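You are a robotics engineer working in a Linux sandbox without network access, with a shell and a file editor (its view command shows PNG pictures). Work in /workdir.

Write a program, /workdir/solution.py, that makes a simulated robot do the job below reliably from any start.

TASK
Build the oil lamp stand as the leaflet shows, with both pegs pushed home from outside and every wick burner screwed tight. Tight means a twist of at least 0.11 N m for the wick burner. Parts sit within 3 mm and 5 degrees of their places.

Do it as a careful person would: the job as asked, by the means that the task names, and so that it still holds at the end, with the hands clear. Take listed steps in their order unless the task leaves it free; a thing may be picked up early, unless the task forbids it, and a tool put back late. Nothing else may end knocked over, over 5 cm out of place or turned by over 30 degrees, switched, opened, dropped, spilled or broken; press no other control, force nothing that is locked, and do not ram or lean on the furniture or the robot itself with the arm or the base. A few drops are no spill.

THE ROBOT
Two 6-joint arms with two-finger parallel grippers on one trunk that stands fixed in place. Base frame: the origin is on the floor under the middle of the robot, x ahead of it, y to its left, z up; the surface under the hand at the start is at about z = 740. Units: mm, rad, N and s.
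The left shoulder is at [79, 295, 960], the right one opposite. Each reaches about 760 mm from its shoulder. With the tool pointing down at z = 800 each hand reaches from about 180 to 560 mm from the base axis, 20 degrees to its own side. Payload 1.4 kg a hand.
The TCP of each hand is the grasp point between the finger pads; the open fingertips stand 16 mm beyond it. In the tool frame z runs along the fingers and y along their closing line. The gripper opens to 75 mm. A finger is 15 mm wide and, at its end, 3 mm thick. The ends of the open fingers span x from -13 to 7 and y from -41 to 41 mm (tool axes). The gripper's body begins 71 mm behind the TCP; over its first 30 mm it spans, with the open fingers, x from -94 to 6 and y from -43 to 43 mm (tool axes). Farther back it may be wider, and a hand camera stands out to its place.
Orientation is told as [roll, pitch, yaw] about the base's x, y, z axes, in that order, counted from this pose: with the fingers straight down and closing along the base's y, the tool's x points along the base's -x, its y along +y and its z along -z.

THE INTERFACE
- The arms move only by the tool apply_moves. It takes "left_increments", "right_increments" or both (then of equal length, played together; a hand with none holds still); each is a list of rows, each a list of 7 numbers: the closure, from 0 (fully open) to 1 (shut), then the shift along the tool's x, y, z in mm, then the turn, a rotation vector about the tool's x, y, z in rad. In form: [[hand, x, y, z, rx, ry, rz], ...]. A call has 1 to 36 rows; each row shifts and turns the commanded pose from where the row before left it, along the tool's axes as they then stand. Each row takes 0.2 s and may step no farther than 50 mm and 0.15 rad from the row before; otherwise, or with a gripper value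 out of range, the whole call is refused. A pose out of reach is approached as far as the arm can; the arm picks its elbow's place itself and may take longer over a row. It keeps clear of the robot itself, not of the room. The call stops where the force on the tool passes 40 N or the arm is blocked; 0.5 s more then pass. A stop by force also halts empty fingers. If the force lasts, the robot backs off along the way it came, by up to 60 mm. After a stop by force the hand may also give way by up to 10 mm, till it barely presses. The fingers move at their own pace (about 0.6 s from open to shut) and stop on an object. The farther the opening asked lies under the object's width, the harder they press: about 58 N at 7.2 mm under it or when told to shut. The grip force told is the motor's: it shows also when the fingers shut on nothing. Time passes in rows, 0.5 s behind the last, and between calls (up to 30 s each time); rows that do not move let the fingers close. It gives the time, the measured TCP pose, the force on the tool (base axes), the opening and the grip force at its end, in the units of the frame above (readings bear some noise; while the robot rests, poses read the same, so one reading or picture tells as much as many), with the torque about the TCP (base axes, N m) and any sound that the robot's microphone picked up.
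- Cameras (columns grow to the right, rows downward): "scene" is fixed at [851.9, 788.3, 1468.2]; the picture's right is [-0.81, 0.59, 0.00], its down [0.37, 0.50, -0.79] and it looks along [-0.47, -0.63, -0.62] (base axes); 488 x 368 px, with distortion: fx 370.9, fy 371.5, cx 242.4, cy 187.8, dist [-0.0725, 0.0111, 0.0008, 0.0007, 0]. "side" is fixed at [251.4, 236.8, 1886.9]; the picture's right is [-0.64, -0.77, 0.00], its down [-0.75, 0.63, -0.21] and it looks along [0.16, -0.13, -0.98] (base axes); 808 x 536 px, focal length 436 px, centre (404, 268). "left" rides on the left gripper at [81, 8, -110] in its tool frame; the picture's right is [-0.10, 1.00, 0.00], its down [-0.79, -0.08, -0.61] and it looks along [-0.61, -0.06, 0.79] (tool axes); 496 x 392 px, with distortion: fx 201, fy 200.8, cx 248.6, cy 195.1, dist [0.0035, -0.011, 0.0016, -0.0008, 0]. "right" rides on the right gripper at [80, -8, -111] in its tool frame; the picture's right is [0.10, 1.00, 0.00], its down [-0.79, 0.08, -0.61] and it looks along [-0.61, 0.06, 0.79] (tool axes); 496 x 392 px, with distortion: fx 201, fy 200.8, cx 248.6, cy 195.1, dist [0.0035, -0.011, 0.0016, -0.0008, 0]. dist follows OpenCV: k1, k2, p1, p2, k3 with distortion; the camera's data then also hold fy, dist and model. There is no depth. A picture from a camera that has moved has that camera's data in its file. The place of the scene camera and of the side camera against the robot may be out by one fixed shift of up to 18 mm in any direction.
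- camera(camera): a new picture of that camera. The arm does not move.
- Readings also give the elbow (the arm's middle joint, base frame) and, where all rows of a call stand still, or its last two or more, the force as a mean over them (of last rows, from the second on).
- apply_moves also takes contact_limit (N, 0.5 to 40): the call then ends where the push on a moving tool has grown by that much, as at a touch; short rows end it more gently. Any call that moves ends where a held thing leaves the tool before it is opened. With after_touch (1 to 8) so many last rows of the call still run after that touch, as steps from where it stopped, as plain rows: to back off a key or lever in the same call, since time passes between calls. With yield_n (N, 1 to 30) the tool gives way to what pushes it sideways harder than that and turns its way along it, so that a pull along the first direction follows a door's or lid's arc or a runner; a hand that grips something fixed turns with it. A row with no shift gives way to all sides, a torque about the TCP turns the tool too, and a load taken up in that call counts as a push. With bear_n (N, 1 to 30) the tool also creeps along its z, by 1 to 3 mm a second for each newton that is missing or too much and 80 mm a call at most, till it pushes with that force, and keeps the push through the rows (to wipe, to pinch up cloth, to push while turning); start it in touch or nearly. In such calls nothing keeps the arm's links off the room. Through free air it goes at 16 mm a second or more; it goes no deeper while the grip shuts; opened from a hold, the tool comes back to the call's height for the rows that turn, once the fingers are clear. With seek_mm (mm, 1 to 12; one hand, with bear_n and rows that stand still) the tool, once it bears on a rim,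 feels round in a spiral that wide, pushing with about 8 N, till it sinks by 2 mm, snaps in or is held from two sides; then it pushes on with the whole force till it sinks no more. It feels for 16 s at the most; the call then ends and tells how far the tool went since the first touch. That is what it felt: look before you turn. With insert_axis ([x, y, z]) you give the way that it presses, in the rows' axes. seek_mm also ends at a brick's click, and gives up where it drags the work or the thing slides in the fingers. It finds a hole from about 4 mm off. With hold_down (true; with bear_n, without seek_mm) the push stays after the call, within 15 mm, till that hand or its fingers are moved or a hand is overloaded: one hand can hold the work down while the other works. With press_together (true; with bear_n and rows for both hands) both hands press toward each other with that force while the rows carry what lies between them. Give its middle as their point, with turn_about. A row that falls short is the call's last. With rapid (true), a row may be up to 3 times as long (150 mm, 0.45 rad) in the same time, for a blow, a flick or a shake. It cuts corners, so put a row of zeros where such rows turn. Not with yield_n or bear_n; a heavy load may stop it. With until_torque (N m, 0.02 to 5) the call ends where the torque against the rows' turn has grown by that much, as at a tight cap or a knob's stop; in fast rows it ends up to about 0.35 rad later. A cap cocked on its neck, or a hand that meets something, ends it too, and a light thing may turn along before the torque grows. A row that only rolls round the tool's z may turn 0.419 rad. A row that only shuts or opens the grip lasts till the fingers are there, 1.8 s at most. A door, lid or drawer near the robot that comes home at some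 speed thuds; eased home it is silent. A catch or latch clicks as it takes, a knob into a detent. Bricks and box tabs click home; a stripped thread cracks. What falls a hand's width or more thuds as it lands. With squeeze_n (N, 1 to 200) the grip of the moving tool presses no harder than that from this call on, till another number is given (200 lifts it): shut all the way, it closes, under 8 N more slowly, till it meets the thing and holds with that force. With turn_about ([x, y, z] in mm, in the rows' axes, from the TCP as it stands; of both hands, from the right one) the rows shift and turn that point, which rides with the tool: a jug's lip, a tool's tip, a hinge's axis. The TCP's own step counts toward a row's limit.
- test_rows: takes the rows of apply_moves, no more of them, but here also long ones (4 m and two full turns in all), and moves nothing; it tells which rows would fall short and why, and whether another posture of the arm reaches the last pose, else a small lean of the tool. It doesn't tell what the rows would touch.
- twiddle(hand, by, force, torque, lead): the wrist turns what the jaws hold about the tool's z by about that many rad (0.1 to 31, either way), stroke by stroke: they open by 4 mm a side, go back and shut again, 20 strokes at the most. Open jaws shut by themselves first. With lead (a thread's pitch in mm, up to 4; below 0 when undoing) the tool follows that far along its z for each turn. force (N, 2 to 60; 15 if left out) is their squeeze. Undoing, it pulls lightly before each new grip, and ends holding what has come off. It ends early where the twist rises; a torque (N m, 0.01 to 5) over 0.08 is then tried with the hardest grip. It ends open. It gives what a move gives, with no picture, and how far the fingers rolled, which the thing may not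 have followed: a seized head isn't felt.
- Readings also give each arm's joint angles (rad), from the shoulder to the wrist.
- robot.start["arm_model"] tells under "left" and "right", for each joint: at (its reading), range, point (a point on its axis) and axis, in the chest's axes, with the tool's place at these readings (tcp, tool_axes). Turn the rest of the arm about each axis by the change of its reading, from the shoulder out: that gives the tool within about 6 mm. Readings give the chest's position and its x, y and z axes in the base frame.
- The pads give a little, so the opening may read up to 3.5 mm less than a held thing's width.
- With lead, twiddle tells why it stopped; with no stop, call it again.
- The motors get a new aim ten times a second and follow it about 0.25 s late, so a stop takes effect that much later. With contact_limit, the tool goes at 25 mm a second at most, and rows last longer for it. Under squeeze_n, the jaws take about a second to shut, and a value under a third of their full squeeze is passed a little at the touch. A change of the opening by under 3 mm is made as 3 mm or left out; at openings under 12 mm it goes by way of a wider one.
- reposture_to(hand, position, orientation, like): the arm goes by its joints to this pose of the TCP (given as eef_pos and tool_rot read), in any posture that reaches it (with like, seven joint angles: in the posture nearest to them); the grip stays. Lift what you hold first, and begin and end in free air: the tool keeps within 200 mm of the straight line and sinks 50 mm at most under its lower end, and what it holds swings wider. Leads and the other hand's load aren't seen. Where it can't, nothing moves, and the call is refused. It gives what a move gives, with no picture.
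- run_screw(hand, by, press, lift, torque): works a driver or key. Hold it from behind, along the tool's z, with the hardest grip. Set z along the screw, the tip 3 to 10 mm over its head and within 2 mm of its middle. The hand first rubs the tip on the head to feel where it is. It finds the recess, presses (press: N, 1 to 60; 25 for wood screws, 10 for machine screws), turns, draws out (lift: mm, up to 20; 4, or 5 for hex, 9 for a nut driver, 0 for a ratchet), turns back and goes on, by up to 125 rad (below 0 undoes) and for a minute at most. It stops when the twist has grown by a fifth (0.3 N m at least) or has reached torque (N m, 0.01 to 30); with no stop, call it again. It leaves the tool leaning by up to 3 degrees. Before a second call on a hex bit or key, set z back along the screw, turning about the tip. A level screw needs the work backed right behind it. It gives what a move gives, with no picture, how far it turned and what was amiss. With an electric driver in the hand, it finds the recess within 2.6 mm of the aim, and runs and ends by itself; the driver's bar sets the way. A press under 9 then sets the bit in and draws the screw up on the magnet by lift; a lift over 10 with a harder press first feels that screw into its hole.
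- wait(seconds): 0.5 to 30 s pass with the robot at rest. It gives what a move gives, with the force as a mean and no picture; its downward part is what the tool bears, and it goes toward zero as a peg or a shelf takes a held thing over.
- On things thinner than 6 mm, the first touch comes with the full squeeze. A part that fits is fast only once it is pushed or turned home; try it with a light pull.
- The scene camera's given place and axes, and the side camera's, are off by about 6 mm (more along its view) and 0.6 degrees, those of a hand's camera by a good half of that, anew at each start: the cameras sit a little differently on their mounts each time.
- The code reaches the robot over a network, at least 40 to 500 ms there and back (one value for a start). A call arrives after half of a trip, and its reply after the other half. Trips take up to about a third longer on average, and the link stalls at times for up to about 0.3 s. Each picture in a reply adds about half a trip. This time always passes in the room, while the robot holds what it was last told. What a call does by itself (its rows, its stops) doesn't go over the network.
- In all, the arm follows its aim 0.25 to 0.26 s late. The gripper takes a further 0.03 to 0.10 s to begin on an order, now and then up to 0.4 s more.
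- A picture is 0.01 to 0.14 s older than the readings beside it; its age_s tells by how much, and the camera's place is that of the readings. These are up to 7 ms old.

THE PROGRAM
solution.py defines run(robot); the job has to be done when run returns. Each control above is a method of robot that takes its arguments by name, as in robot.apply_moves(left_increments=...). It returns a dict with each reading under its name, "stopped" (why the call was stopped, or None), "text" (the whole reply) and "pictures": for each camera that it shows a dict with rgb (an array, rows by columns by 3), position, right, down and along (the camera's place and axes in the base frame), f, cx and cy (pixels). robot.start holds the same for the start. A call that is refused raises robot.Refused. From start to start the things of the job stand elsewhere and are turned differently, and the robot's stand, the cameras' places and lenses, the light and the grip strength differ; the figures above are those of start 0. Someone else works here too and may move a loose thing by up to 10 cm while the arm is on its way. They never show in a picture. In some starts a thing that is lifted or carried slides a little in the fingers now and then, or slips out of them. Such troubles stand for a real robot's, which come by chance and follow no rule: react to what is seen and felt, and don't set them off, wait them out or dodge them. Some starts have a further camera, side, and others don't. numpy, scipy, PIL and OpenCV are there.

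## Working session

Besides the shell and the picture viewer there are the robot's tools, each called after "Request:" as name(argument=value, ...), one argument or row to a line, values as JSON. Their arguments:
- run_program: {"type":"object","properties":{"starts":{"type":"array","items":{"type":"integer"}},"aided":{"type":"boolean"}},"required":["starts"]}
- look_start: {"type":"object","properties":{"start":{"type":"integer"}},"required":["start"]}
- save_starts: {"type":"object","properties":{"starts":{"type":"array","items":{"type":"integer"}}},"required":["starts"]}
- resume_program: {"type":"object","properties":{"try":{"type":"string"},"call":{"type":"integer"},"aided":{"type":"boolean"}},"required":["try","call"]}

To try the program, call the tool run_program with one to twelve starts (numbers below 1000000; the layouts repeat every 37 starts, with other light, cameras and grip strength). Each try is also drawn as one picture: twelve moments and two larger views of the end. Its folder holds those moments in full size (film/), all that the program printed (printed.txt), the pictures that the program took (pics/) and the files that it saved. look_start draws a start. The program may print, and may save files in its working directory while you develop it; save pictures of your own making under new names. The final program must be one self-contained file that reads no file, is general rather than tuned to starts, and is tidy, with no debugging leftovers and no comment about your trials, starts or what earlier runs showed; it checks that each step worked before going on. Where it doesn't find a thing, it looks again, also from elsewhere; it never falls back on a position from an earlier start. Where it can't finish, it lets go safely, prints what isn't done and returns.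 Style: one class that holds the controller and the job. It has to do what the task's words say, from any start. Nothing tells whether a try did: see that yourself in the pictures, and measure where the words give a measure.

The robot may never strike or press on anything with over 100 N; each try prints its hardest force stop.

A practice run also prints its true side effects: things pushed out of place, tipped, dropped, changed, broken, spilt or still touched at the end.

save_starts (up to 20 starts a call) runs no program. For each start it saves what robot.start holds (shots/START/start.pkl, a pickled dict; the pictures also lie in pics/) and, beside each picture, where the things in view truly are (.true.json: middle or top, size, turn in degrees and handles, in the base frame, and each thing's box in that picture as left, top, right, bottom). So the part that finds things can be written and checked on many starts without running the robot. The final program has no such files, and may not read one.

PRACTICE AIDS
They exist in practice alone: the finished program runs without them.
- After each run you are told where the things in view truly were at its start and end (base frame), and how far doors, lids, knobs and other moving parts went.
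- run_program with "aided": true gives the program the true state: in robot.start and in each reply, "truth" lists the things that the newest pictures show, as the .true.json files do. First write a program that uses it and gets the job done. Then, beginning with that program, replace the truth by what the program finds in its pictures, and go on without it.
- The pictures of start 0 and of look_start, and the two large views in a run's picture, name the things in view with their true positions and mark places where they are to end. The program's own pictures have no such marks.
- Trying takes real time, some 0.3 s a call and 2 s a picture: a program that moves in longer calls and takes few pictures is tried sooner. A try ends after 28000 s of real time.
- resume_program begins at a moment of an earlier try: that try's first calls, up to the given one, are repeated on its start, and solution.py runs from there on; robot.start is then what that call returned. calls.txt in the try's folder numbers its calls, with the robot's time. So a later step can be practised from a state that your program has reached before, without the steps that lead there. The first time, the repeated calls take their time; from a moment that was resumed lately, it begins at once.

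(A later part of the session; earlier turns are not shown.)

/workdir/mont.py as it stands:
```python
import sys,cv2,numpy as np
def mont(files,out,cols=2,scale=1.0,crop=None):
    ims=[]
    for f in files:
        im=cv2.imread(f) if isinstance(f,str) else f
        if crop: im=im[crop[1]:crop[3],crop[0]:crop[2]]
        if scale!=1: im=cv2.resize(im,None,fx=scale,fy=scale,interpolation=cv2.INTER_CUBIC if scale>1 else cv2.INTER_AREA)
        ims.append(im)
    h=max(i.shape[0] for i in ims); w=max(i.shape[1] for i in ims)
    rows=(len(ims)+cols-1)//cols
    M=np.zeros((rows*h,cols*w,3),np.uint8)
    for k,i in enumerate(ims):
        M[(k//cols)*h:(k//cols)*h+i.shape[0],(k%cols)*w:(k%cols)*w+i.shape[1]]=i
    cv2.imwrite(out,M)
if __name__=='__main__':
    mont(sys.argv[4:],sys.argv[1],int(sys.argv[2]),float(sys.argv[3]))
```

```bash
cd /workdir && cat src/d_mov.py
```

```text
    # ------------------------------------------------------------ reach and clearance

    def other(self, arm):
        return self.arms[arm is self.arms[0]]

    def reach(self, arm, tools, spare=0.03):
        """The joint readings that truly put the tool at these poses; NaN where none do."""
        foot = arm.foot.frame @ shift(-shoulder(arm.side))
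        true = backward(arm.side, inverse(foot) @ tools @ inverse(arm.tool.frame))
        joints = true - arm.offset.value - arm.play.value
        for _ in range(2):
            joints = joints + true - self.true_joints(arm, joints)
        inside = ((joints > LOWEST + spare) & (joints < HIGHEST - spare)).all(-1)
        return np.where((inside & (joints[..., 2] > 0.38 + 2 * spare))[..., None], joints, np.nan)

    def frames(self, arm, joints):
        """The true displacement of the links, and the true pose of the tool."""
        foot = arm.foot.frame @ shift(-shoulder(arm.side))
        frames = foot @ links(arm.side, self.true_joints(arm, joints))
        return frames, frames[..., 5, :, :] @ TOOL @ arm.tool.frame

    def balls(self, arm, joints, gap, load=None):
        """Centres and radii of balls that cover the arm, and what it carries."""
        frames, tool = self.frames(arm, joints)
        hand = [np.column_stack([points, FINGER_SKIN[:, 3]])
                for points in on_fingers(FINGER_SKIN[:, :3], gap)] + [HAND_BALLS]
        if load:
            hand.append(np.pad(apply(load.frame, load.shape.skin), ((0, 0), (0, 1))))
        groups = [(tool, np.concatenate(hand))]
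        groups += [(frames[..., index, :, :], rows) for index, rows in LINK_BALLS.items()]
        return (np.concatenate([apply(frame, rows[:, :3]) for frame, rows in groups], -2),
                np.concatenate([rows[:, 3] for _, rows in groups]))

    def bodies(self, *but):
        return [(thing.shape, self.where(thing)) for thing in self.things if thing not in but]

    def clearance(self, arm, joints, gap, solids, load=None):
        """For each posture, the least room between the arm and anything else."""
        centres, radii = self.balls(arm, joints, gap, load)
        points = centres.reshape(-1, 3)
        room = np.minimum(distance(points, solids), points[:, 2] - TABLE + 2)
        if self.clutter is not None:
            cells = (points - CLUTTER_CORNER) / CLUTTER_CELL
            room = np.minimum(room, ndimage.map_coordinates(self.clutter, cells.T, order=1, cval=99))
        return (room.reshape(centres.shape[:-1]) - radii).min(-1)

    def obstacles(self, arm):
        """All that a moving arm has to keep off: the things, the trunk and the other arm."""
        other = self.other(arm)
        centres, radii = self.balls(other, other.joints, self.gap(other))
        limbs = [(Record(solids=[np.r_[centre, [radius + 15] * 3, 1]]), np.eye(4))
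                 for centre, radius in zip(centres, radii) if radius > 25]
        return solids_of(self.bodies(arm.load) + TRUNK + limbs)

    def route(self, arm, goal, gap):
        """Postures that lead the arm to a goal, clear of everything."""
        solids, ends = self.obstacles(arm), np.array([arm.joints, goal])
        tools = self.frames(arm, ends)[1]
        inward = unit((shoulder(arm.side) - tools[:, :3, 3]) * [1, 1, 0])
        moves = [shift(up * Z + back * inward) @ tools
                 for up in (25, 60, 110, 170, 240) for back in (0, 50, 120, 200)]
        swings = self.random.uniform(*np.sort(ends[:, 0]) + [-0.3, 0.3], 40) * -arm.side
        places = shoulder(arm.side) + apply(spin(swings[:, None] * Z), self.random.uniform(
            [[220, 0, -60]], [[520, 0, 160]], (40, 1, 3)))[:, 0]
        moves.append(aimed(places, swings, self.random.uniform(0, 0.9, 40)))
        stops = self.reach(arm, np.concatenate(moves))
        stops = stops[np.isfinite(stops[:, 0])]
        margin = 22.0
        stops = np.concatenate([ends, stops[self.clearance(arm, stops, gap, solids, arm.load) > 8]])
        tight = np.minimum(self.clearance(arm, ends, gap, solids, arm.load) - 2, margin)
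        costs = np.linalg.norm((stops[:, None] - stops) * SWEEP, axis=-1) + 15
        checked = {}
        for least in (margin, 8.0):
            open_costs = costs.copy()
            for _ in range(120):
                before = csgraph.dijkstra(open_costs, indices=1, return_predecessors=True)[1]
                if before[0] < 0:
                    break
                way = [0]
                while way[-1] != 1:
                    way.append(before[way[-1]])
                for leg in zip(way, way[1:]):
                    if leg not in checked:
                        postures = np.linspace(*stops[list(leg)], int(costs[leg] / 10) + 2)
                        away = np.linalg.norm((postures[:, None] - ends) * SWEEP, axis=-1)
                        checked[leg] = (self.clearance(arm, postures, gap, solids, arm.load),
                                        (tight + 0.15 * away).min(1))
                    room, allowed = checked[leg]
                    if (room < np.minimum(allowed, least)).any():
                        open_costs[leg] = open_costs[leg[::-1]] = np.inf
                        break
                else:
                    return stops[way]
        raise Setback("no clear way for the %s arm" % arm.name)

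    # ------------------------------------------------------------ moving

    def read_pose(self, name):
        turn = Rotation.from_euler("xyz", self.reading[name + "_tool_rot"]).as_matrix()
        return pose(turn, self.reading[name + "_eef_pos"]) @ DOWN

    def take(self, reply):
        self.reading = reply
        for arm in self.arms:
            joints = backward(arm.side, self.read_pose(arm.name))
            told = np.delete(reply[arm.name + "_joint angles"], 2)
            self.note_joints(arm, joints if np.abs(joints - told).max() < 0.003 else told)
        return reply

    def send(self, aims, **options):
        """Plays lists of commanded postures, one list for each arm that is to move."""
        paths = [np.vstack([arm.aim, path]) for arm, path in aims]
        while True:
            rows = [rows_between(forward(arm.side, path)) for (arm, _), path in zip(aims, paths)]
            long = np.flatnonzero(np.max([np.linalg.norm(each.reshape(-1, 2, 3), axis=2) / [48, 0.145]
                                          for each in rows], (0, 2)) > 1)
            if not len(long):
                break
            paths = [np.insert(path, long + 1, (path[long] + path[long + 1]) / 2, 0) for path in paths]
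        for first in range(0, len(rows[0]), 36):
            for (arm, _), path, each in zip(aims, paths, rows):
                options[arm.name + "_increments"] = [[arm.closure, *row]
                                                     for row in each[first:first + 36].tolist()]
                arm.aim = path[:first + 37][-1]
            if self.take(self.robot.apply_moves(**options))["stopped"]:
                for arm, _ in aims:
                    self.relax(arm)
                return False
        return True

    def with_lead(self, arm, path):
        """Commands that make the joints follow a path although they stick."""
        pull, result = np.zeros(6), []
        for step, joints in zip(np.diff(path, axis=0, prepend=[arm.joints]), path):
            pull = np.clip(pull + step / 0.0012, -1, 1)
            result.append(joints + arm.lead.mean(0) + pull * (arm.lead[1] - arm.lead[0]) / 2)
        arm.pull = pull
        return np.clip(result, LOWEST + 0.003, HIGHEST - 0.003)

    def follow(self, ways, pace, learn=True):
        """Moves arms together along lists of postures, at so many mm a row at most."""
        lengths = np.max([np.linalg.norm(np.diff(way, axis=0) * SWEEP, axis=1) for _, way in ways], 0)
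        marks = np.r_[0, np.cumsum(lengths + 1e-6)]
        time = np.linspace(0, 1, int(1.5 * marks[-1] / pace) + 3)[1:]
        share = np.r_[time * time * (3 - 2 * time), 1]
        aims = [(arm, self.with_lead(arm, np.column_stack(
            [np.interp(share * marks[-1], marks, column) for column in np.transpose(way)])))
            for arm, way in ways]
        if not self.send(aims):
            raise Setback("the arm met something")
        for arm, way in ways:
            short = np.clip(way[-1] - arm.joints, -0.008, 0.008) * learn
            arm.lead = arm.lead + 0.5 * short * [arm.pull < -0.9, arm.pull > 0.9]
            arm.lead = np.clip(arm.lead, [-2 * STICTION, 0 * STICTION], [0 * STICTION, 2 * STICTION])

    def relax(self, arm):
        """Commands the arm to be just where it is, after a call that changed its command."""
        arm.aim = arm.joints + arm.lead.mean(0)
        tool = forward(arm.side, arm.aim)
        self.take(self.robot.reposture_to(
            hand=arm.name, position=tool[:3, 3].tolist(), like=np.insert(arm.aim, 2, 0).tolist(),
            orientation=Rotation.from_matrix((tool @ DOWN)[:3, :3]).as_euler("xyz").tolist()))

    def through(self, arm, tools):
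        """The present posture, and those that take the tool on through these poses."""
        way = self.reach(arm, tools, spare=0.0)
        if np.isnan(way).any():
            raise Setback("out of the %s arm's reach" % arm.name)
        return np.vstack([arm.joints, way])

    def glide(self, arm, tool, pace=12.0, learn=True):
        self.follow([(arm, self.through(arm, between(self.where(arm.tool), tool)))], pace, learn)

    def travel(self, arm, tool, gap=None):
        goal = self.reach(arm, tool, spare=0.0)
        if np.isnan(goal).any():
            raise Setback("out of the %s arm's reach" % arm.name)
        way = self.route(arm, goal, max(self.gap(arm), gap or 0))
        if gap is not None:
            arm.closure = 1 - gap / OPENING
        self.follow([(arm, way)], 35.0)

    def miss(self, arm, tool, point=np.eye(4)):
        """The step that a point on the tool still has to make for the tool to be at a pose."""
        return difference(tool @ point, self.where(arm.tool) @ point)

    def settle(self, arm, tool, tolerance, point=np.eye(4), tries=4):
        """Corrects the tool's pose till a point on it is within a tolerance; counts the moves."""
        for count in range(tries):
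            if np.linalg.norm(self.miss(arm, tool, point) * [1, 1, 0.5, 25, 25, 25]) < tolerance:
                return count
            self.glide(arm, tool)
        return tries

    def fingers(self, arms, gap, **options):
        for arm in arms:
            arm.closure = float(np.clip(1 - gap / OPENING, 0, 1))
        self.send([(arm, [arm.aim] * 4) for arm in arms], **options)

    def loaded(self, arm, joints, wrench):
        """The command that makes the arm, in a posture, bear on something with a force and torque."""
        torques = wrench @ jacobian(arm.side, self.true_joints(arm, joints))
        bend = torques / STIFFNESS
        return joints + arm.lead.mean(0) + bend + np.clip(bend / 0.01, -1, 1) * STICTION

    def press(self, pushes):
        """Pushes with (arm, force, point) for a moment, and eases off again."""
        aims = []
        for arm, force, point in pushes:
            wrench = np.r_[force, np.cross(point - self.where(arm.tool)[:3, 3], force)]
            aims.append((arm, [self.loaded(arm, arm.joints, share * wrench)
                               for share in (0.2, 0.4, 0.6, 0.8, 1, 1)]))
        self.send(aims)
        self.send([(arm, np.linspace(arm.aim, arm.joints + arm.lead.mean(0), 4)[1:])
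                   for arm, _, _ in pushes])
```

```bash
cd /workdir && cat src/e_grip.py; cat dev/dbg.py; cat solution.py; cat build.sh
```

```text
    # ------------------------------------------------------------ choosing grips

    def rate(self, arm, kind, frame, bodies, slack):
        """The cost of each grip, under each symmetry, on a part at a pose among other bodies."""
        choices, symmetries = GRIPS[kind], SYMMETRIES[kind]
        tools = frame @ symmetries @ np.array([grip.frame for grip in choices])[:, None]
        widths = np.array([grip.width for grip in choices])[:, None]
        costs = np.full(tools.shape[:2], np.inf)
        joints = self.reach(arm, np.stack([tools, tools @ shift(-18 * Z), tools @ shift(-STANDOFF * Z),
                                           shift(22 * Z) @ tools]))
        able = np.isfinite(joints[..., 0]).all(0) & (tools[..., 2, 2] < -0.1)
        near = [(form, at) for form, at in bodies + TRUNK
                if distance(frame[None, :3, 3], solids_of([(form, at)]))[0] < 330]
        others, itself = solids_of(near), solids_of([(SHAPES[kind], frame)])
        for width in np.unique(widths):
            chosen = able & (widths == width)
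            postures, gap = joints[:, chosen], min(width + 2 * slack, OPENING)
            fingers = self.balls(arm, postures[:3], gap)
            shut = self.balls(arm, postures[0], width + 1.5)
            fits = np.ones(chosen.sum(), bool)
            for (centres, radii), least in ((fingers, 2), (shut, 0)):
                room = distance(centres.reshape(-1, 3), itself).reshape(centres.shape[:-1]) - radii
                fits &= (room.min(-1) > least).all(tuple(range(room.ndim - 2)))
            chosen[chosen], postures = fits, postures[:, fits]
            room = self.clearance(arm, postures, gap, others).min(0)
            spare = np.minimum(postures[0] - LOWEST, HIGHEST - postures[0]).min(-1)
            costs[chosen] = np.where(room > 1.5, 4 / np.maximum(room, 1) + 0.12 / spare
                                     + 2 * ramp(postures[0, :, 2], 1.0, 0.4) ** 2
                                     + 0.3 * postures[0, :, 5] ** 2, np.inf)
        lean = np.arctan2(-tools[..., 2, 0], -tools[..., 2, 2])
        return costs + 2 * (lean - 0.2) ** 2 + np.array([grip.cost for grip in choices])[:, None]

    def transfers(self, thing, start, ends, bodies):
        """The best way for each arm to take a thing from one pose to each of some others."""
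        plans = []
        for arm in self.arms:
            taking = self.rate(arm, thing.kind, start, bodies, 9)
            for end in ends if np.isfinite(taking).any() else ():
                leaving = self.rate(arm, thing.kind, end, bodies, 5)
                total = taking.min(1) + leaving.min(1)
                best, symmetries = total.argmin(), SYMMETRIES[thing.kind]
                if np.isfinite(total[best]):
                    plans.append(Record(cost=total[best], arm=arm, thing=thing, end=end,
                                        grip=GRIPS[thing.kind][best],
                                        taken=symmetries[taking[best].argmin()],
                                        left=symmetries[leaving[best].argmin()]))
        return sorted(plans, key=lambda plan: plan.cost)

    # ------------------------------------------------------------ taking and carrying

    def sight(self, arm, thing, doubt):
        """Takes a picture in which a thing has to be found, if need be a little out of place."""
        view = self.look(arm)
        if not (thing.seen and thing.seen.good):
            thing.seen = self.measure(view, thing, doubt)
        return bool(thing.seen and thing.seen.good)

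    def in_tool_axes(self, arm, covariance, thing):
        """A covariance about the point of pinch in the tool's axes, as one of a thing's pose."""
        tool = self.where(arm.tool)
        change = lever(self.where(thing)[:3, 3] - apply(tool, PINCH[None])[0]) @ twice(tool[:3, :3])
        return change @ covariance @ change.T

    def pick(self, plan):
        arm, thing, grip = plan.arm, plan.thing, plan.grip
        thing.frame = thing.frame @ plan.taken
        gap = min(grip.width + 18, OPENING)
        self.travel(arm, self.where(thing) @ grip.frame @ shift(-STANDOFF * Z), gap)
        if not self.sight(arm, thing, spread([5, 5, 0], [0, 0, 0.1])):
            raise Setback("the %s is not where it was" % thing.kind)
        self.glide(arm, self.where(thing) @ grip.frame @ shift(-STANDOFF * Z))
        self.glide(arm, self.where(thing) @ grip.frame @ shift(-12 * Z))
        self.look(arm)
        self.settle(arm, self.where(thing) @ grip.frame, 1.5, shift(PINCH), tries=3)
        self.fingers([arm], 0, squeeze_n=SQUEEZE[thing.kind])
        if not grip.width - 4.5 < self.gap(arm) < grip.width + 2:
            raise Setback("the fingers missed the %s" % thing.kind)
        self.hold(arm, thing, grip)
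        self.look(arm)
        self.glide(arm, shift(22 * Z) @ self.where(arm.tool))

    def hold(self, arm, thing, grip):
        """Notes that the fingers have shut on a thing, and so have centred and squared it."""
        self.attach(thing, arm.tool)
        self.loosen(thing, self.in_tool_axes(arm, spread([0.7, 3, 0.3], [0.04, 0.006, 0.06]), thing))
        arm.load = thing
        sight = unit(self.where(thing)[:3, 3] - self.where(arm.camera)[:3, 3])
        bias = spread(0.15, 0.006)
        bias[:3, :3] += 2.0 ** 2 * np.outer(sight, sight)
        self.assume(arm.image, thing, np.eye(4), bias)
        offset = difference(shift(PINCH), thing.frame @ grip.frame @ shift(PINCH))
        slopes = np.zeros((6, len(self.covariance)))
        slopes[:, thing.at] = lever(PINCH - thing.frame[:3, 3])
        information = np.diag([0, 1 / 0.4 ** 2, 0, 1 / 0.01 ** 2, 0, 1 / 0.01 ** 2])
        self.update(slopes, information, information @ offset)

    def check_load(self, arm):
        """Looks how the carried thing now sits between the fingers."""
        thing = arm.load
        if self.gap(arm) < 5:
            raise Setback("the %s slipped out" % thing.kind)
        self.loosen(thing, self.in_tool_axes(arm, spread([0.3, 0.05, 0.3], [0.002, 0.006, 0.002]), thing))
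        if not self.sight(arm, thing, self.in_tool_axes(arm, spread([4, 0.3, 4], [0.01, 0.15, 0.01]), thing)):
            raise Setback("the %s is not seen in the hand" % thing.kind)

    def carrying(self, arm, frame):
        """The tool pose that brings the carried thing to a pose."""
        return frame @ inverse(arm.load.frame)

    def align(self, arm, target, tolerance, rounds=4):
        """Brings the carried thing to a pose that a function gives, by sight."""
        for _ in range(rounds):
            self.check_load(arm)
            if self.settle(arm, self.carrying(arm, target()), tolerance, arm.load.frame, tries=4) == 0:
                return

    def release(self, arm, parent, doubt):
        """Lets go of the carried thing and draws the hand back."""
        thing, arm.load = arm.load, None
        self.attach(thing, parent)
        self.loosen(thing, doubt)
        self.fingers([arm], self.gap(arm) + 11)
        self.glide(arm, self.where(arm.tool) @ shift(-STANDOFF * Z))

    # ------------------------------------------------------------ the rail, in both hands

    def rail_grips(self, rail, seat):
        """For each arm, the best grip on its own end of the rail."""
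        chosen = []
        for arm in self.arms:
            end = int(self.where(rail)[1, 0] * arm.side > 0)
            costs = sum(self.rate(arm, "rail", frame, self.bodies(rail), 8)[:, end]
                        for frame in (self.where(rail), seat))
            if np.isinf(costs.min()):
                raise Setback("the %s hand cannot take the rail" % arm.name)
            chosen.append(SYMMETRIES["rail"][end] @ GRIPS["rail"][costs.argmin()].frame)
        return chosen

    def pinches(self):
        return np.array([apply(self.where(arm.tool), PINCH[None])[0] for arm in self.arms])

    def move_rail(self, rail, frames, pace=12.0):
        """Takes the rail through some poses with both hands, and notes where it got to."""
        start, before = self.where(rail), self.pinches()
        self.follow([(arm, self.through(arm, frames @ inverse(start) @ self.where(arm.tool)))
                     for arm in self.arms], pace, learn=False)
        self.follow_hands(rail, before)

    def follow_hands(self, rail, before):
        after = self.pinches()
        turn = np.cross(unit(before[0] - before[1]), unit(after[0] - after[1]))
        rail.frame = shift(after.mean(0)) @ spin(turn) @ shift(-before.mean(0)) @ rail.frame
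        size = min(0.3 + np.abs(after - before).max() / 30, 2.5)
        self.loosen(rail, spread(size, np.array([1, 4, 1]) * size / 200))

    def see_rail(self, rail):
        if min(self.gap(arm) for arm in self.arms) < 45:
            raise Setback("the rail slipped out")
        if not all([self.sight(arm, rail, spread(4, 0.04)) for arm in self.arms]):
            raise Setback("the rail is not seen in the hands")

import sys,pickle,time;sys.path[:0]=['/workdir/dev','/workdir']
from job import *
import job
from mont import mont
np.set_printoptions(precision=2,suppress=True,linewidth=200)
def kind_of(n):
    for k in('base','rail','post','peg','chimney','finial','burner','green','yellow'):
        if k in n: return k
def true_frame(t):
    k=kind_of(t['name']);R=spin(np.radians(t['yaw'])*Z);c=np.array(t['centre'],float)
    if t['tilt']>45: R=R@spin(Y*np.pi/2*(-1 if k=='peg' else 1));return shift(c-R[:3,2]*t['size'][2]/2)@R
    return shift([c[0],c[1],t['foot_top_z'][0]])@R
def overlay(j,view,scale=2,flip=True,label=''):
    im=cv2.resize(view.image[:,:,::-1].clip(0,255).astype(np.uint8),None,fx=scale,fy=scale,interpolation=cv2.INTER_CUBIC)
    for t in j.things:
        s=edge_samples(view,t.shape,j.where(t),j.blockers(t));col=(0,255,0) if t.seen and t.seen.good else (0,0,255)
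        for u in s.pixels: cv2.circle(im,tuple(((u+.5)*scale-.5).round().astype(int)),1 if scale>2 else 0,col,-1)
    c,_=cv2.findContours(cv2.resize(view.covered,None,fx=scale,fy=scale,interpolation=cv2.INTER_NEAREST),cv2.RETR_LIST,cv2.CHAIN_APPROX_NONE);cv2.drawContours(im,c,-1,(255,128,0),1)
    if flip: im=im[::-1,::-1].copy()
    cv2.putText(im,label,(4,16),0,.55,(0,255,255),1);return im

def truth_of(s):
    import json
    T=json.load(open(f'/workdir/shots/{s%37}/pics/000_scene.true.json'))['things'];out=[];n=0
    for t in T:
        F=true_frame(t);k=kind_of(t['name'])
        if k=='peg':
            n+=1
            if n==2: F=F@shift(52*Z)@spin(np.pi*X)
        out.append((k,F))
    return out
class Tap:
    """logs all calls"""
    def __init__(s,r): s.r=r;s.start=r.start;s.Refused=r.Refused;s.log=[];s.n=0
    def __getattr__(s,name):
        def f(**k):
            o=getattr(s.r,name)(**k);s.n+=1;s.log.append((name,k,o));return o
        return f
def seed_truth(j,s):
    for k,T in truth_of(s): j.new_thing(k,T,spread([1,1,.1],[.001,.001,.012]))
def startno():
    import os;return int(os.getcwd().split('start')[-1].split('_')[0])
def F(x,n=1): return np.round(np.array(x,float),n).tolist()
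def shot(j,v,name,scale=2): cv2.imwrite(name+'.png',overlay(j,v,scale,label=name))
def warmup(j):
    for a in j.arms:
        v=j.snap(a,j.robot.start['pictures'][a.name]);j.calibrate_camera(v);j.track(v)
    for a in j.arms:
        for p,h,t in(((300,380,980),10,15),((330,200,960),-25,20),((400,330,960),-50,10),((300,400,1000),10,15)):
            j.travel(a,aimed(np.array(p)*[1,a.side,1],np.radians(h)*a.side,np.radians(t)));j.look(a)
def save(j,name):
    r=j.robot;pickle.dump(({k:v for k,v in vars(j).items() if k!='robot'}),open(f'ck_{name}.pkl','wb'));print('CK',name,'call',r.n+getattr(j,'n0',0),'t',j.reading['clock'])
def restore(robot,path,cls=None):
    j=(cls or LampStand).__new__((cls or LampStand));j.__dict__.update(pickle.load(open(path,'rb')));j.robot=Tap(robot)
    for a in j.arms:
        if not hasattr(a,'image'): a.image=j.new_node(spread(0,0),parent=None,frame=np.eye(4))
    for t in j.things: t.shape=SHAPES[t.kind]
    return j
def sd(j,a,b): 
    _,J=j.relative(a,b);return F(np.sqrt(np.diag(J@j.covariance@J.T))*[1,1,1,1e3,1e3,1e3],2)
def D(a,b): return F(difference(a,b)*[1,1,1,57.3,57.3,57.3])
def txt(o): return ' | '.join(l for l in o['text'].split('\n') if not l.startswith(('left_','right_','chest','clock')))[:300]

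def kinds(j,k): return [t for t in j.things if t.kind==k]
def park(j,a): j.travel(a,aimed([280,420*a.side,1000],.2*a.side,.25))
def tap_insert(j,a,seat,depth,name,tries=4,seek=True):
    th=a.load;at=lambda h:seat()@shift(h*Z);rel=lambda:F((inverse(seat())@j.where(th))[:3,3])+D(j.where(th),seat())[3:]
    j.travel(a,j.carrying(a,at(depth+20)));j.check_load(a)
    for k in range(tries):
        j.align(a,lambda:at(depth+2.5),.5);r0=rel()
        if k==0: shot(j,j.look(a),name+'_h')
        j.glide(a,j.carrying(a,at(depth-4)),5,learn=False);print(name,'tap',r0,rel())
        if rel()[2]<depth-2.2: return rel
        if k<tries-1: j.glide(a,j.carrying(a,at(depth+2.5)))
    if seek:
        o=j.take(j.robot.apply_moves(**{a.name+'_increments':[[1,0,0,0,0,0,0]]*3},bear_n=10,seek_mm=3,insert_axis=(-seat()[:3,2]@j.where(a.tool)[:3,:3]).tolist()));print(txt(o)[50:],rel());j.relax(a)
    return rel
import sys;sys.path.insert(0,'/workdir/dev')
from dbg import *
def run(robot):
    j=restore(robot,'/workdir/runs/010_start27/ck_posts.pkl');j.n0=96;base,rail=j.things[:2];posts=kinds(j,'post')
    for p in posts: j.assume(p,base,shift([POST_AT*np.sign(p.frame[0,3]),0,8]),spread(.25,.004))
    seat=lambda h=0:j.where(base)@shift((78+h)*Z)
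    G=j.rail_grips(rail,seat());print([F(g[:3,2:].T,2) for g in G])
    for a,g in zip(j.arms,G):
        j.travel(a,j.where(rail)@g@shift(-STANDOFF*Z),75);j.look(a);j.glide(a,j.where(rail)@g@shift(-12*Z));j.look(a);j.settle(a,j.where(rail)@g,1.2,shift(PINCH),3)
    j.fingers(j.arms,0,squeeze_n=45);j.loosen(rail,spread([1,1,0],[0,0,.005]));j.see_rail(rail);print([j.gap(a) for a in j.arms])
    S=j.where(rail);up=shift((seat(62)[2,3]-S[2,3])*Z)@S
    j.move_rail(rail,between(S,shift(20*Z)@S));j.see_rail(rail);print('lift',D(j.where(rail),shift(20*Z)@S))
    j.move_rail(rail,np.concatenate([between(j.where(rail),up),between(up,seat(62))]),20);j.see_rail(rail);print('over',D(j.where(rail),seat(62)))
    ends=lambda:F(apply(inverse(seat())@j.where(rail),np.array([[-178.,0,0],[178,0,0]]))-[[-178.,0,0],[178,0,0]])
    for k in range(5):
        for i in range(5):
            j.move_rail(rail,between(j.where(rail),seat(45)));j.see_rail(rail);e=np.array(ends());print(' al',e.tolist())
            if np.abs(e[:,:2]).max()<.7: break
        if k==0:
            for a in j.arms: shot(j,j.look(a),'rail'+a.name)
        j.move_rail(rail,between(j.where(rail),seat(36)),5);j.see_rail(rail);e=np.array(ends());print('tap',e.tolist())
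        if e[:,2].max()<39: break
    else: return
    for h in(20,5,-3): j.move_rail(rail,between(j.where(rail),seat(h)),8);j.see_rail(rail);print(h,ends(),[F(j.reading[a.name+'_force']) for a in j.arms])
    j.fingers(j.arms,72);j.attach(rail,base);j.loosen(rail,spread(1,.003))
    for a in j.arms: j.glide(a,j.where(a.tool)@shift(-50*Z));j.look(a)
    print('rail',ends())
    for a in j.arms: park(j,a)
    save(j,'rail')
    for n,peg in enumerate(kinds(j,'peg')):
        post=sorted(posts,key=lambda p:-j.where(p)[1,3])[n];sg=np.sign(post.frame[0,3])
        seat=lambda:j.where(post)@shift([-20*sg,0,98])@spin(sg*np.pi/2*Y)
        P=j.transfers(peg,j.where(peg),[seat()],j.bodies(peg))
        if not P: print('no plan');continue
        p=P[0];a=p.arm;print(a.name,p.cost,F(j.where(peg)@p.taken@p.grip.frame,2)[2]);j.pick(p);print('gap',j.gap(a),D(peg.frame,inverse(p.grip.frame)))
        st=lambda:seat()@p.left;rel=tap_insert(j,a,st,30,f'peg{n}');save(j,f'peg{n}')
        for h in(15,5,-3): j.glide(a,j.carrying(a,st()@shift(h*Z)),6,learn=False);j.check_load(a);print(h,rel(),F(j.reading[a.name+'_force']))
        for f in(6,12,20): j.press([(a,-f*st()[:3,2],j.where(peg)[:3,3])]);j.loosen(base,spread([1,1,0],[0,0,.003]));j.check_load(a);print('press',f,rel(),F(j.where(base)[:3,3]),txt(j.reading)[50:])
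        j.release(a,post,spread(1,.02));shot(j,j.look(a),f'peg{n}_d');park(j,a)
    save(j,'pegs')
#!/bin/sh
cd /workdir; cat src/[a-z]_*.py > dev/job.py
```

View /workdir/v/lay.png

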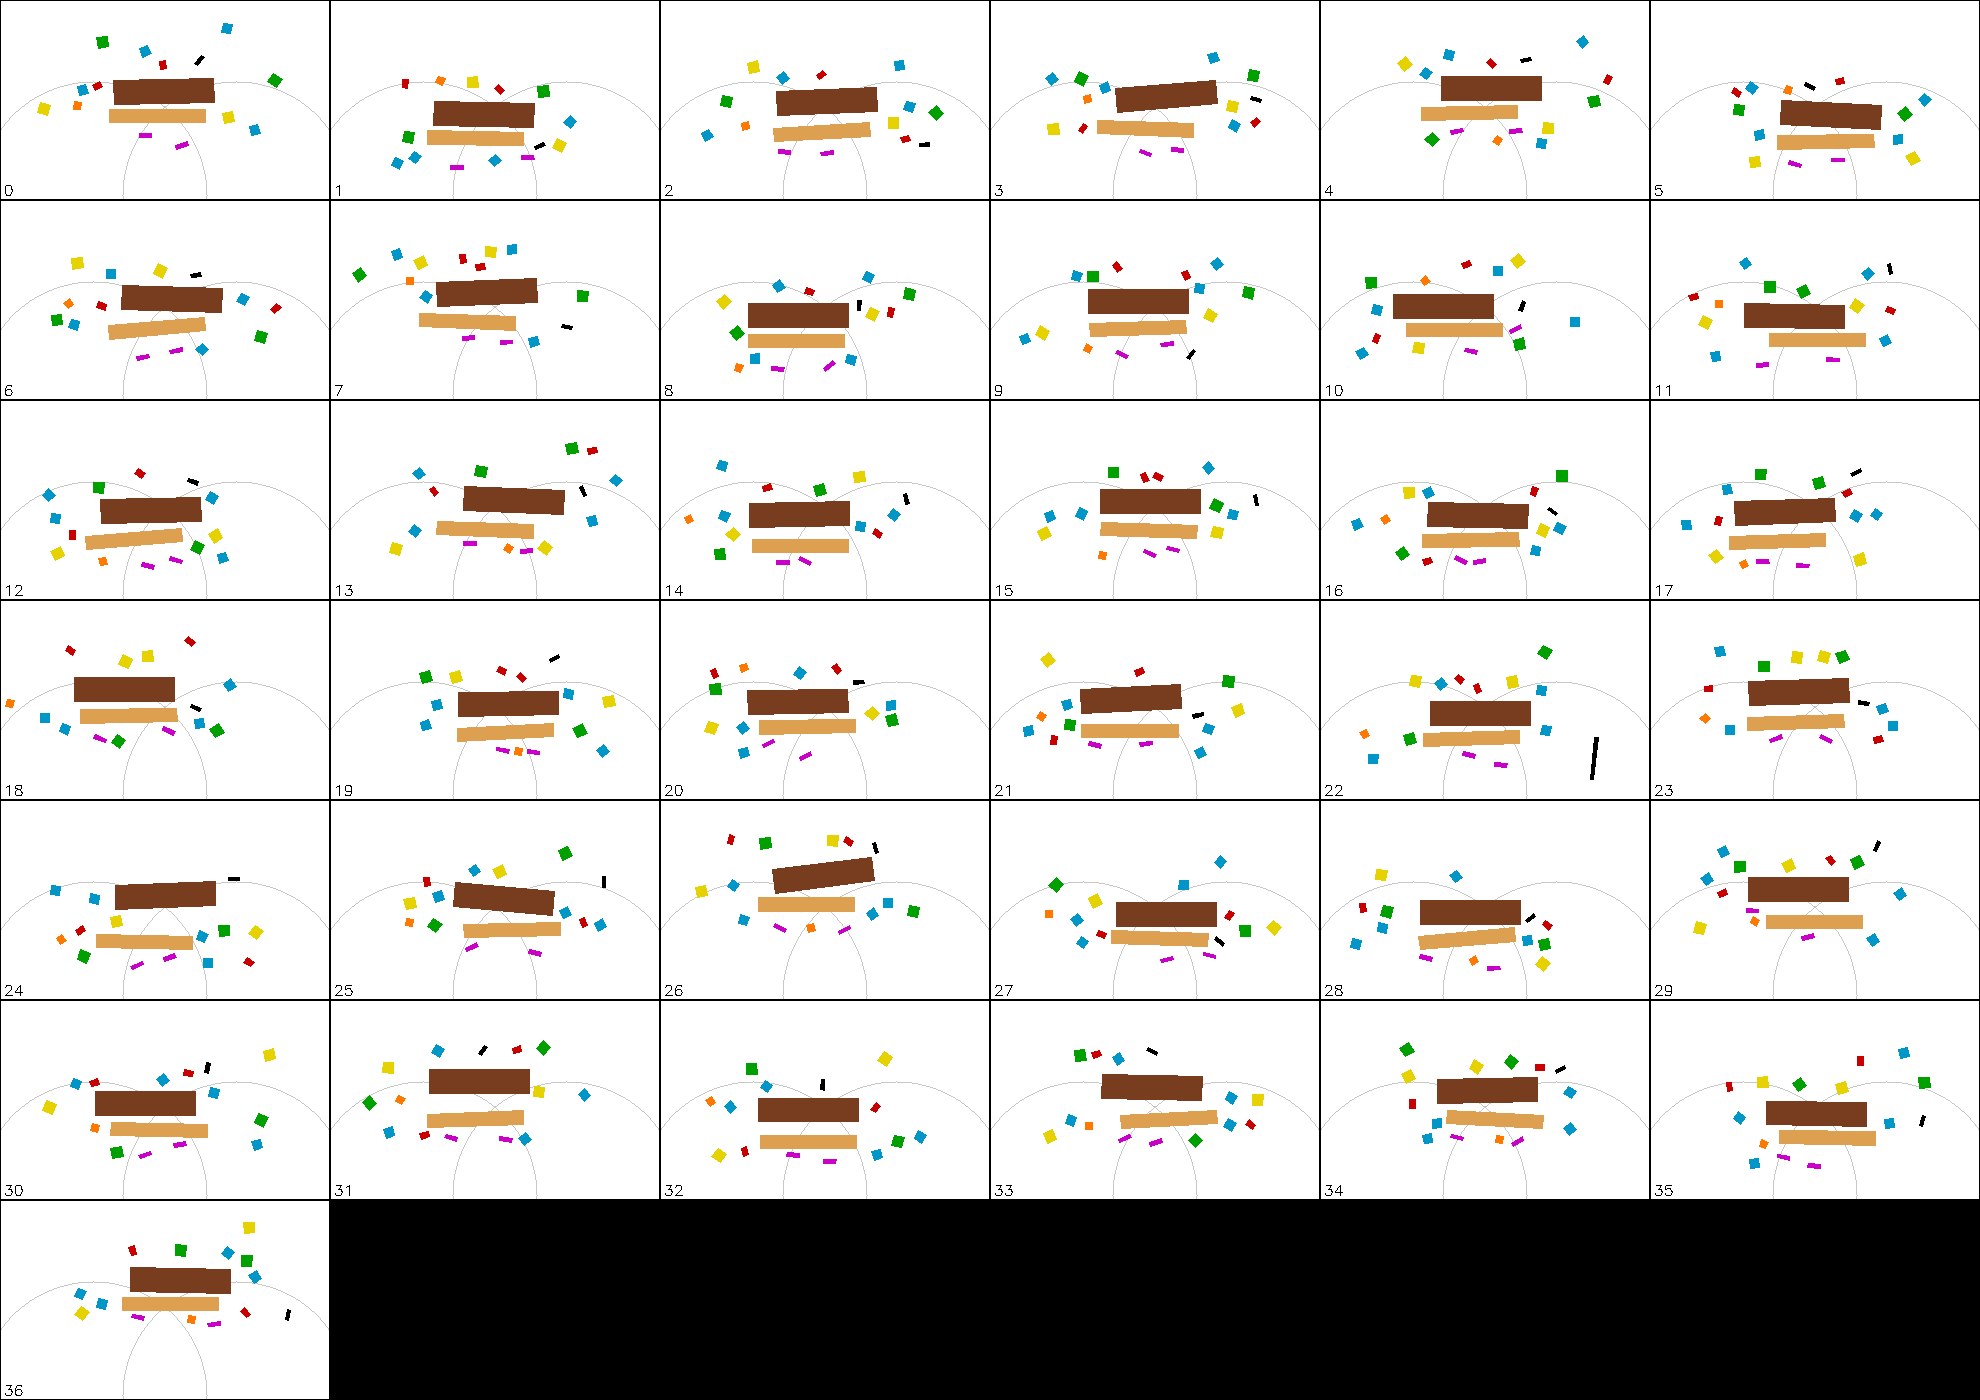

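```bash
cd /workdir && cat mont.py && python -c "
from mont import mont
import cv2,numpy as np
ims=[cv2.imread(f'shots/27/pics/000_{c}.png') for c in ('scene','left','right')]
ims=[cv2.resize(i,(640,490)) for i in ims]
ims[1]=ims[1][::-1,::-1];ims[2]=ims[2][::-1,::-1]
cv2.imwrite('v/a.png',np.hstack(ims))
"; ls runs; cat shots/27/pics/000_scene.true.json | head -60
```

```text
import sys,cv2,numpy as np
def mont(files,out,cols=2,scale=1.0,crop=None):
    ims=[]
    for f in files:
        im=cv2.imread(f) if isinstance(f,str) else f
        if crop: im=im[crop[1]:crop[3],crop[0]:crop[2]]
        if scale!=1: im=cv2.resize(im,None,fx=scale,fy=scale,interpolation=cv2.INTER_CUBIC if scale>1 else cv2.INTER_AREA)
        ims.append(im)
    h=max(i.shape[0] for i in ims); w=max(i.shape[1] for i in ims)
    rows=(len(ims)+cols-1)//cols
    M=np.zeros((rows*h,cols*w,3),np.uint8)
    for k,i in enumerate(ims):
        M[(k//cols)*h:(k//cols)*h+i.shape[0],(k%cols)*w:(k%cols)*w+i.shape[1]]=i
    cv2.imwrite(out,M)
if __name__=='__main__':
    mont(sys.argv[4:],sys.argv[1],int(sys.argv[2]),float(sys.argv[3]))
003_start22
004_start0
005_start0
005_start1
005_start37
006_start1
007_start15
007_start2
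007_start35
008_start0
009_start6
010_start27
011_start27
{"time_s": 0.0, "things": [{"name": "lamp stand base", "centre": [401.0, -47.0, 755.0], "size": [420.0, 100.0, 30.0], "yaw": -90.0, "tilt": 0, "foot_top_z": [740.0, 770.0], "box": [190, 110, 276, 221]}, {"name": "lamp rail", "centre": [300.0, -20.0, 749.0], "size": [404.0, 56.0, 18.0], "yaw": -92.0, "tilt": 0, "foot_top_z": [740.0, 758.0], "box": [230, 112, 298, 211]}, {"name": "stand post", "centre": [316.0, 224.0, 796.0], "size": [24.0, 36.0, 112.0], "yaw": -20.0, "tilt": 0, "foot_top_z": [740.0, 852.0], "box": [292, 193, 308, 227]}, {"name": "locking peg", "centre": [212.0, -50.0, 748.0], "size": [16.0, 16.0, 52.0], "yaw": -75.0, "tilt": 90, "foot_top_z": [740.0, 756.0], "box": [278, 137, 291, 149]}, {"name": "stand post", "centre": [397.0, -314.0, 796.0], "size": [24.0, 36.0, 112.0], "yaw": 55.0, "tilt": 0, "foot_top_z": [740.0, 852.0], "box": [193, 81, 207, 112]}, {"name": "locking peg", "centre": [229.0, -229.0, 748.0], "size": [16.0, 16.0, 52.0], "yaw": -103.0, "tilt": 90, "foot_top_z": [740.0, 756.0], "box": [252, 104, 258, 116]}, {"name": "green oil lamp", "centre": [525.0, 415.0, 766.0], "size": [44.0, 44.0, 52.0], "yaw": 46.0, "tilt": 0, "foot_top_z": [740.0, 793.0], "box": [246, 303, 267, 329]}, {"name": "glass chimney", "centre": [283.0, 304.0, 771.0], "size": [38.0, 38.0, 62.0], "yaw": -35.0, "tilt": 0, "foot_top_z": [740.0, 802.0], "box": [316, 222, 335, 248]}, {"name": "yellow oil lamp", "centre": [458.0, 250.0, 766.0], "size": [44.0, 44.0, 52.0], "yaw": 118.0, "tilt": 0, "foot_top_z": [740.0, 793.0], "box": [244, 233, 262, 256]}, {"name": "glass chimney", "centre": [378.0, 328.0, 771.0], "size": [38.0, 38.0, 62.0], "yaw": 41.0, "tilt": 0, "foot_top_z": [740.0, 802.0], "box": [288, 243, 307, 269]},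 {"name": "yellow oil lamp", "centre": [346.0, -500.0, 766.0], "size": [44.0, 44.0, 52.0], "yaw": 47.0, "tilt": 0, "foot_top_z": [740.0, 793.0], "box": [190, 64, 203, 81]}, {"name": "glass chimney", "centre": [622.0, -275.0, 771.0], "size": [38.0, 38.0, 62.0], "yaw": 49.0, "tilt": 0, "foot_top_z": [740.0, 802.0], "box": [129, 116, 145, 138]}, {"name": "green oil lamp", "centre": [332.0, -379.0, 766.0], "size": [44.0, 44.0, 52.0], "yaw": 2.0, "tilt": 0, "foot_top_z": [740.0, 793.0], "box": [205, 81, 218, 98]}, {"name": "glass chimney", "centre": [524.0, -120.0, 771.0], "size": [38.0, 38.0, 62.0], "yaw": -1.0, "tilt": 0, "foot_top_z": [740.0, 802.0], "box": [174, 139, 189, 162]}, {"name": "crescent finial", "centre": [288.0, -270.0, 828.0], "size": [44.0, 14.0, 177.0], "yaw": -131.0, "tilt": 0, "foot_top_z": [740.0, 917.0], "box": [231, 62, 236, 110]}, {"name": "wick burner", "centre": [404.0, 445.0, 757.0], "size": [30.0, 30.0, 35.0], "yaw": -91.0, "tilt": 0, "foot_top_z": [740.0, 775.0], "box": [304, 301, 318, 316]}]}
```

View /workdir/v/a.png

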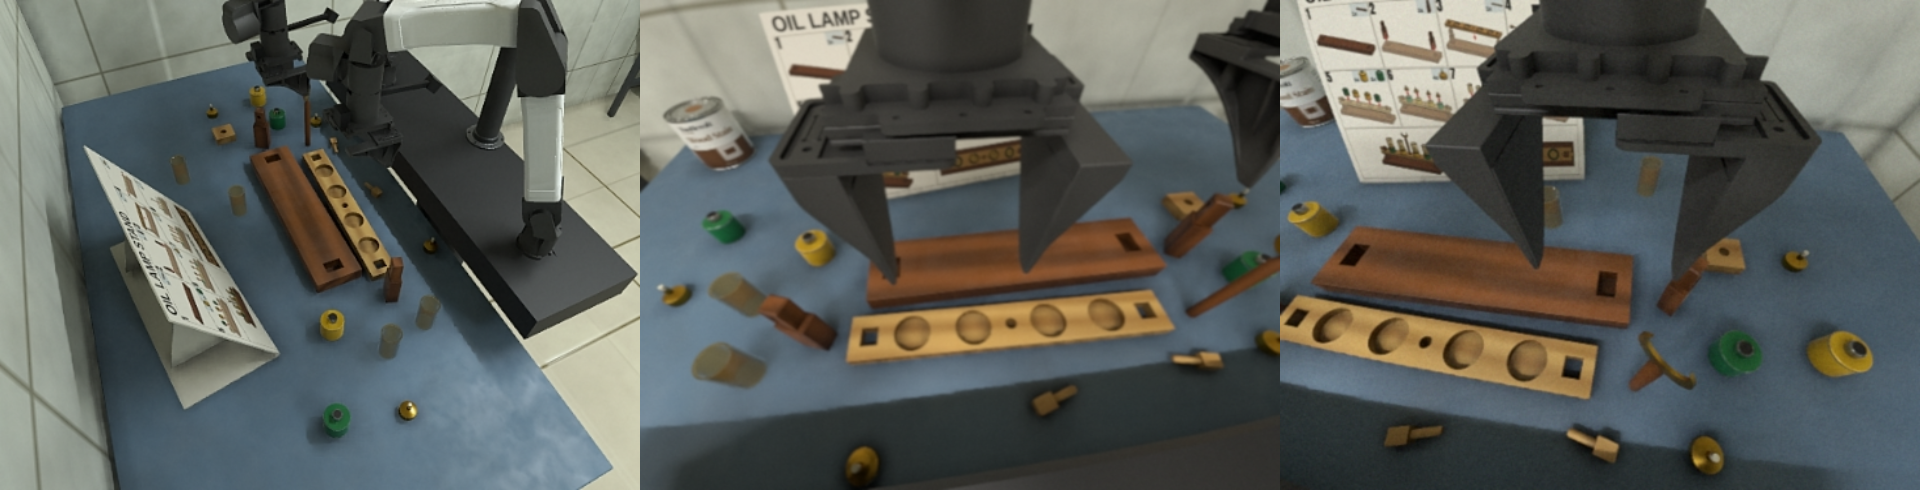

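```bash
cd /workdir && cat dev/t5.py; echo ----; cat dev/t1.py; echo ----; cat dev/pics.py; cat runs/011_start27/calls.txt | sed -n '168,200p' | cut -c1-200; ls runs/011_start27
```

```text
from dbg import *
from pics import load
for run in('007_start2','007_start15','007_start35'):
  s=int(run.split('start')[1]);st=pickle.load(open(f'/workdir/shots/{s}/start.pkl','rb'))
  j=LampStand(Record(start=st));seed_truth(j,s);R={}
  for i,e in enumerate(load(run)):
    arm=j.arms[e['cam']=='right'];j.reading=e['o'];v=j.snap(arm,e['pic']);j.track(v)
    if i%39<3 or i%2: continue
    im0=v.image
    for g in(1,1.5,2.2):
      v.image=cv2.GaussianBlur((255*(e['pic']['rgb']/255)**g).astype(np.float32)*(1 if g==1 else g),(0,0),.6);Js=[];ds=[];ws=[]
      for t in j.things[:2]:
        S=edge_samples(v,t.shape,j.where(t),j.blockers(t))
        if S.count<30: continue
        d,w=find_edges(v,S,t.shape.colour,2);a,b=(np.log(read(im0,(S.pixels+k*S.normals)[:,None])[:,0].mean(1)+3) for k in(-2.5,2.5))
        sl=np.einsum('ni,nia->na',S.normals,S.motion)@lever(j.where(t)[:3,3]-v.frame[:3,3]);Js.append(np.c_[sl,a-b,S.sort==0,S.sort==1]);ds.append(d);ws.append(w*(S.weight==1))
      if len(Js)<2: continue
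      J,d,w=map(np.concatenate,(Js,ds,ws));r=d
      for it in range(5): W=w/(1+(r/.6)**2)**2;x=np.linalg.solve(J.T@(J*W[:,None])+1e-3*np.eye(9),J.T@(W*d));r=d-J@x
      R.setdefault((e['cam'],g),[]).append(np.r_[x[6:],np.median(np.abs(r[w>.2]))])
  for k,r in R.items(): print(run,k,np.median(r,0).round(3).tolist())
----
from dbg import *
from pics import load
run=sys.argv[1];s=int(run.split('start')[1]);st=pickle.load(open(f'/workdir/shots/{s}/start.pkl','rb'))
j=LampStand(Record(start=st));E=load(run);tr={}
for e in E:
    for t in e['truth']: tr[(t['name'],tuple(np.round(np.array(t['centre'])/15)))]=t
rg=np.random.default_rng(1)
for k,T in truth_of(s):
    th=j.new_thing(k,nudged(T,rg.normal(size=6)*[3,3,0,0,0,.02]),spread([4,4,.1],[.001,.001,.03]));th.true=T
t0=time.time();rows=[];ims=[];ff=[]
for i,e in enumerate(E):
    arm=j.arms[e['cam']=='right'];j.reading=e['o'];v=j.snap(arm,e['pic']);T0=v.frame
    if j.gap(arm)>70 and i%39<6: f=j.calibrate_camera(v);ff.append([f.support,f.error,f.colour])
    j.track(v);d=difference(v.frame,T0)
    rows+=[[list(SHAPES).index(t.kind),t.seen.good,t.seen.support,t.seen.colour,t.seen.surprise,t.seen.error,t.seen.count] for t in j.things if t.seen and t.seen.count>25]
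    if i%39 in(0,5,20,30): print(i,v.table,d*[1,1,1,1e3,1e3,1e3],sum(bool(t.seen and t.seen.good) for t in j.things),sum(bool(t.seen) for t in j.things))
    if len(sys.argv)>2 and i in eval(sys.argv[2]): ims.append(overlay(j,v,2,label=str(i)))
print('time',(time.time()-t0)/len(E),'finger',np.mean(ff,0));rows=np.array(rows,float)
for k,n in enumerate(SHAPES):
    r=rows[rows[:,0]==k]
    if len(r): print(n,len(r),'good %.2f'%r[:,1].mean(),'sup',np.percentile(r[:,2],[10,50]),'col',np.percentile(r[:,3],[10,50]),'surp',np.percentile(r[:,4],[50,90]),'err %.2f'%np.median(r[:,5]),[difference(j.where(t),t.true)[:3].round(1).tolist() for t in j.things if t.kind==n])
for a in j.arms: print(difference(a.camera.frame,a.mount)*[1,1,1,1e3,1e3,1e3],a.offset.value*1e3,a.give.value*1e3,difference(a.tool.frame,np.eye(4))*[1,1,1,1e3,1e3,1e3],a.foot.frame[:3,3]-shoulder(a.side))
if ims: mont(ims,'/workdir/v/a.png',2,1)
----
import sys,pickle,cv2,numpy as np
sys.path.insert(0,'/workdir')
from mont import mont
def load(run): return [e for e in pickle.load(open('/workdir/runs/'+run+'/log.pkl','rb')) if 'cam' in e]
if __name__=='__main__':
    E=load(sys.argv[1]); idx=eval(sys.argv[2]); ims=[]
    for i in idx:
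        if i>=len(E): break
        im=E[i]['pic']['rgb'][:,:,::-1].copy()
        if len(sys.argv)>5: im=im[:int(sys.argv[5])]
        im=im[::-1,::-1].copy()
        cv2.putText(im,str(i),(5,20),0,.7,(0,0,255),2); ims.append(im)
    mont(ims,'/workdir/v/a.png',int(sys.argv[3]),float(sys.argv[4]))
168 265.2 s apply_moves
169 265.6 s camera
170 269.0 s apply_moves
171 269.3 s camera
172 275.8 s apply_moves
173 282.6 s apply_moves
174 291.0 s apply_moves
175 293.4 s apply_moves
176 293.7 s camera
177 295.3 s apply_moves
178 296.5 s apply_moves
179 296.8 s camera
180 299.6 s apply_moves
181 301.4 s apply_moves
182 303.0 s apply_moves
183 305.6 s apply_moves
calls.txt
ck_rail.pkl
film
film.png
pics
printed.txt
railleft.png
railright.png
solution.py
```

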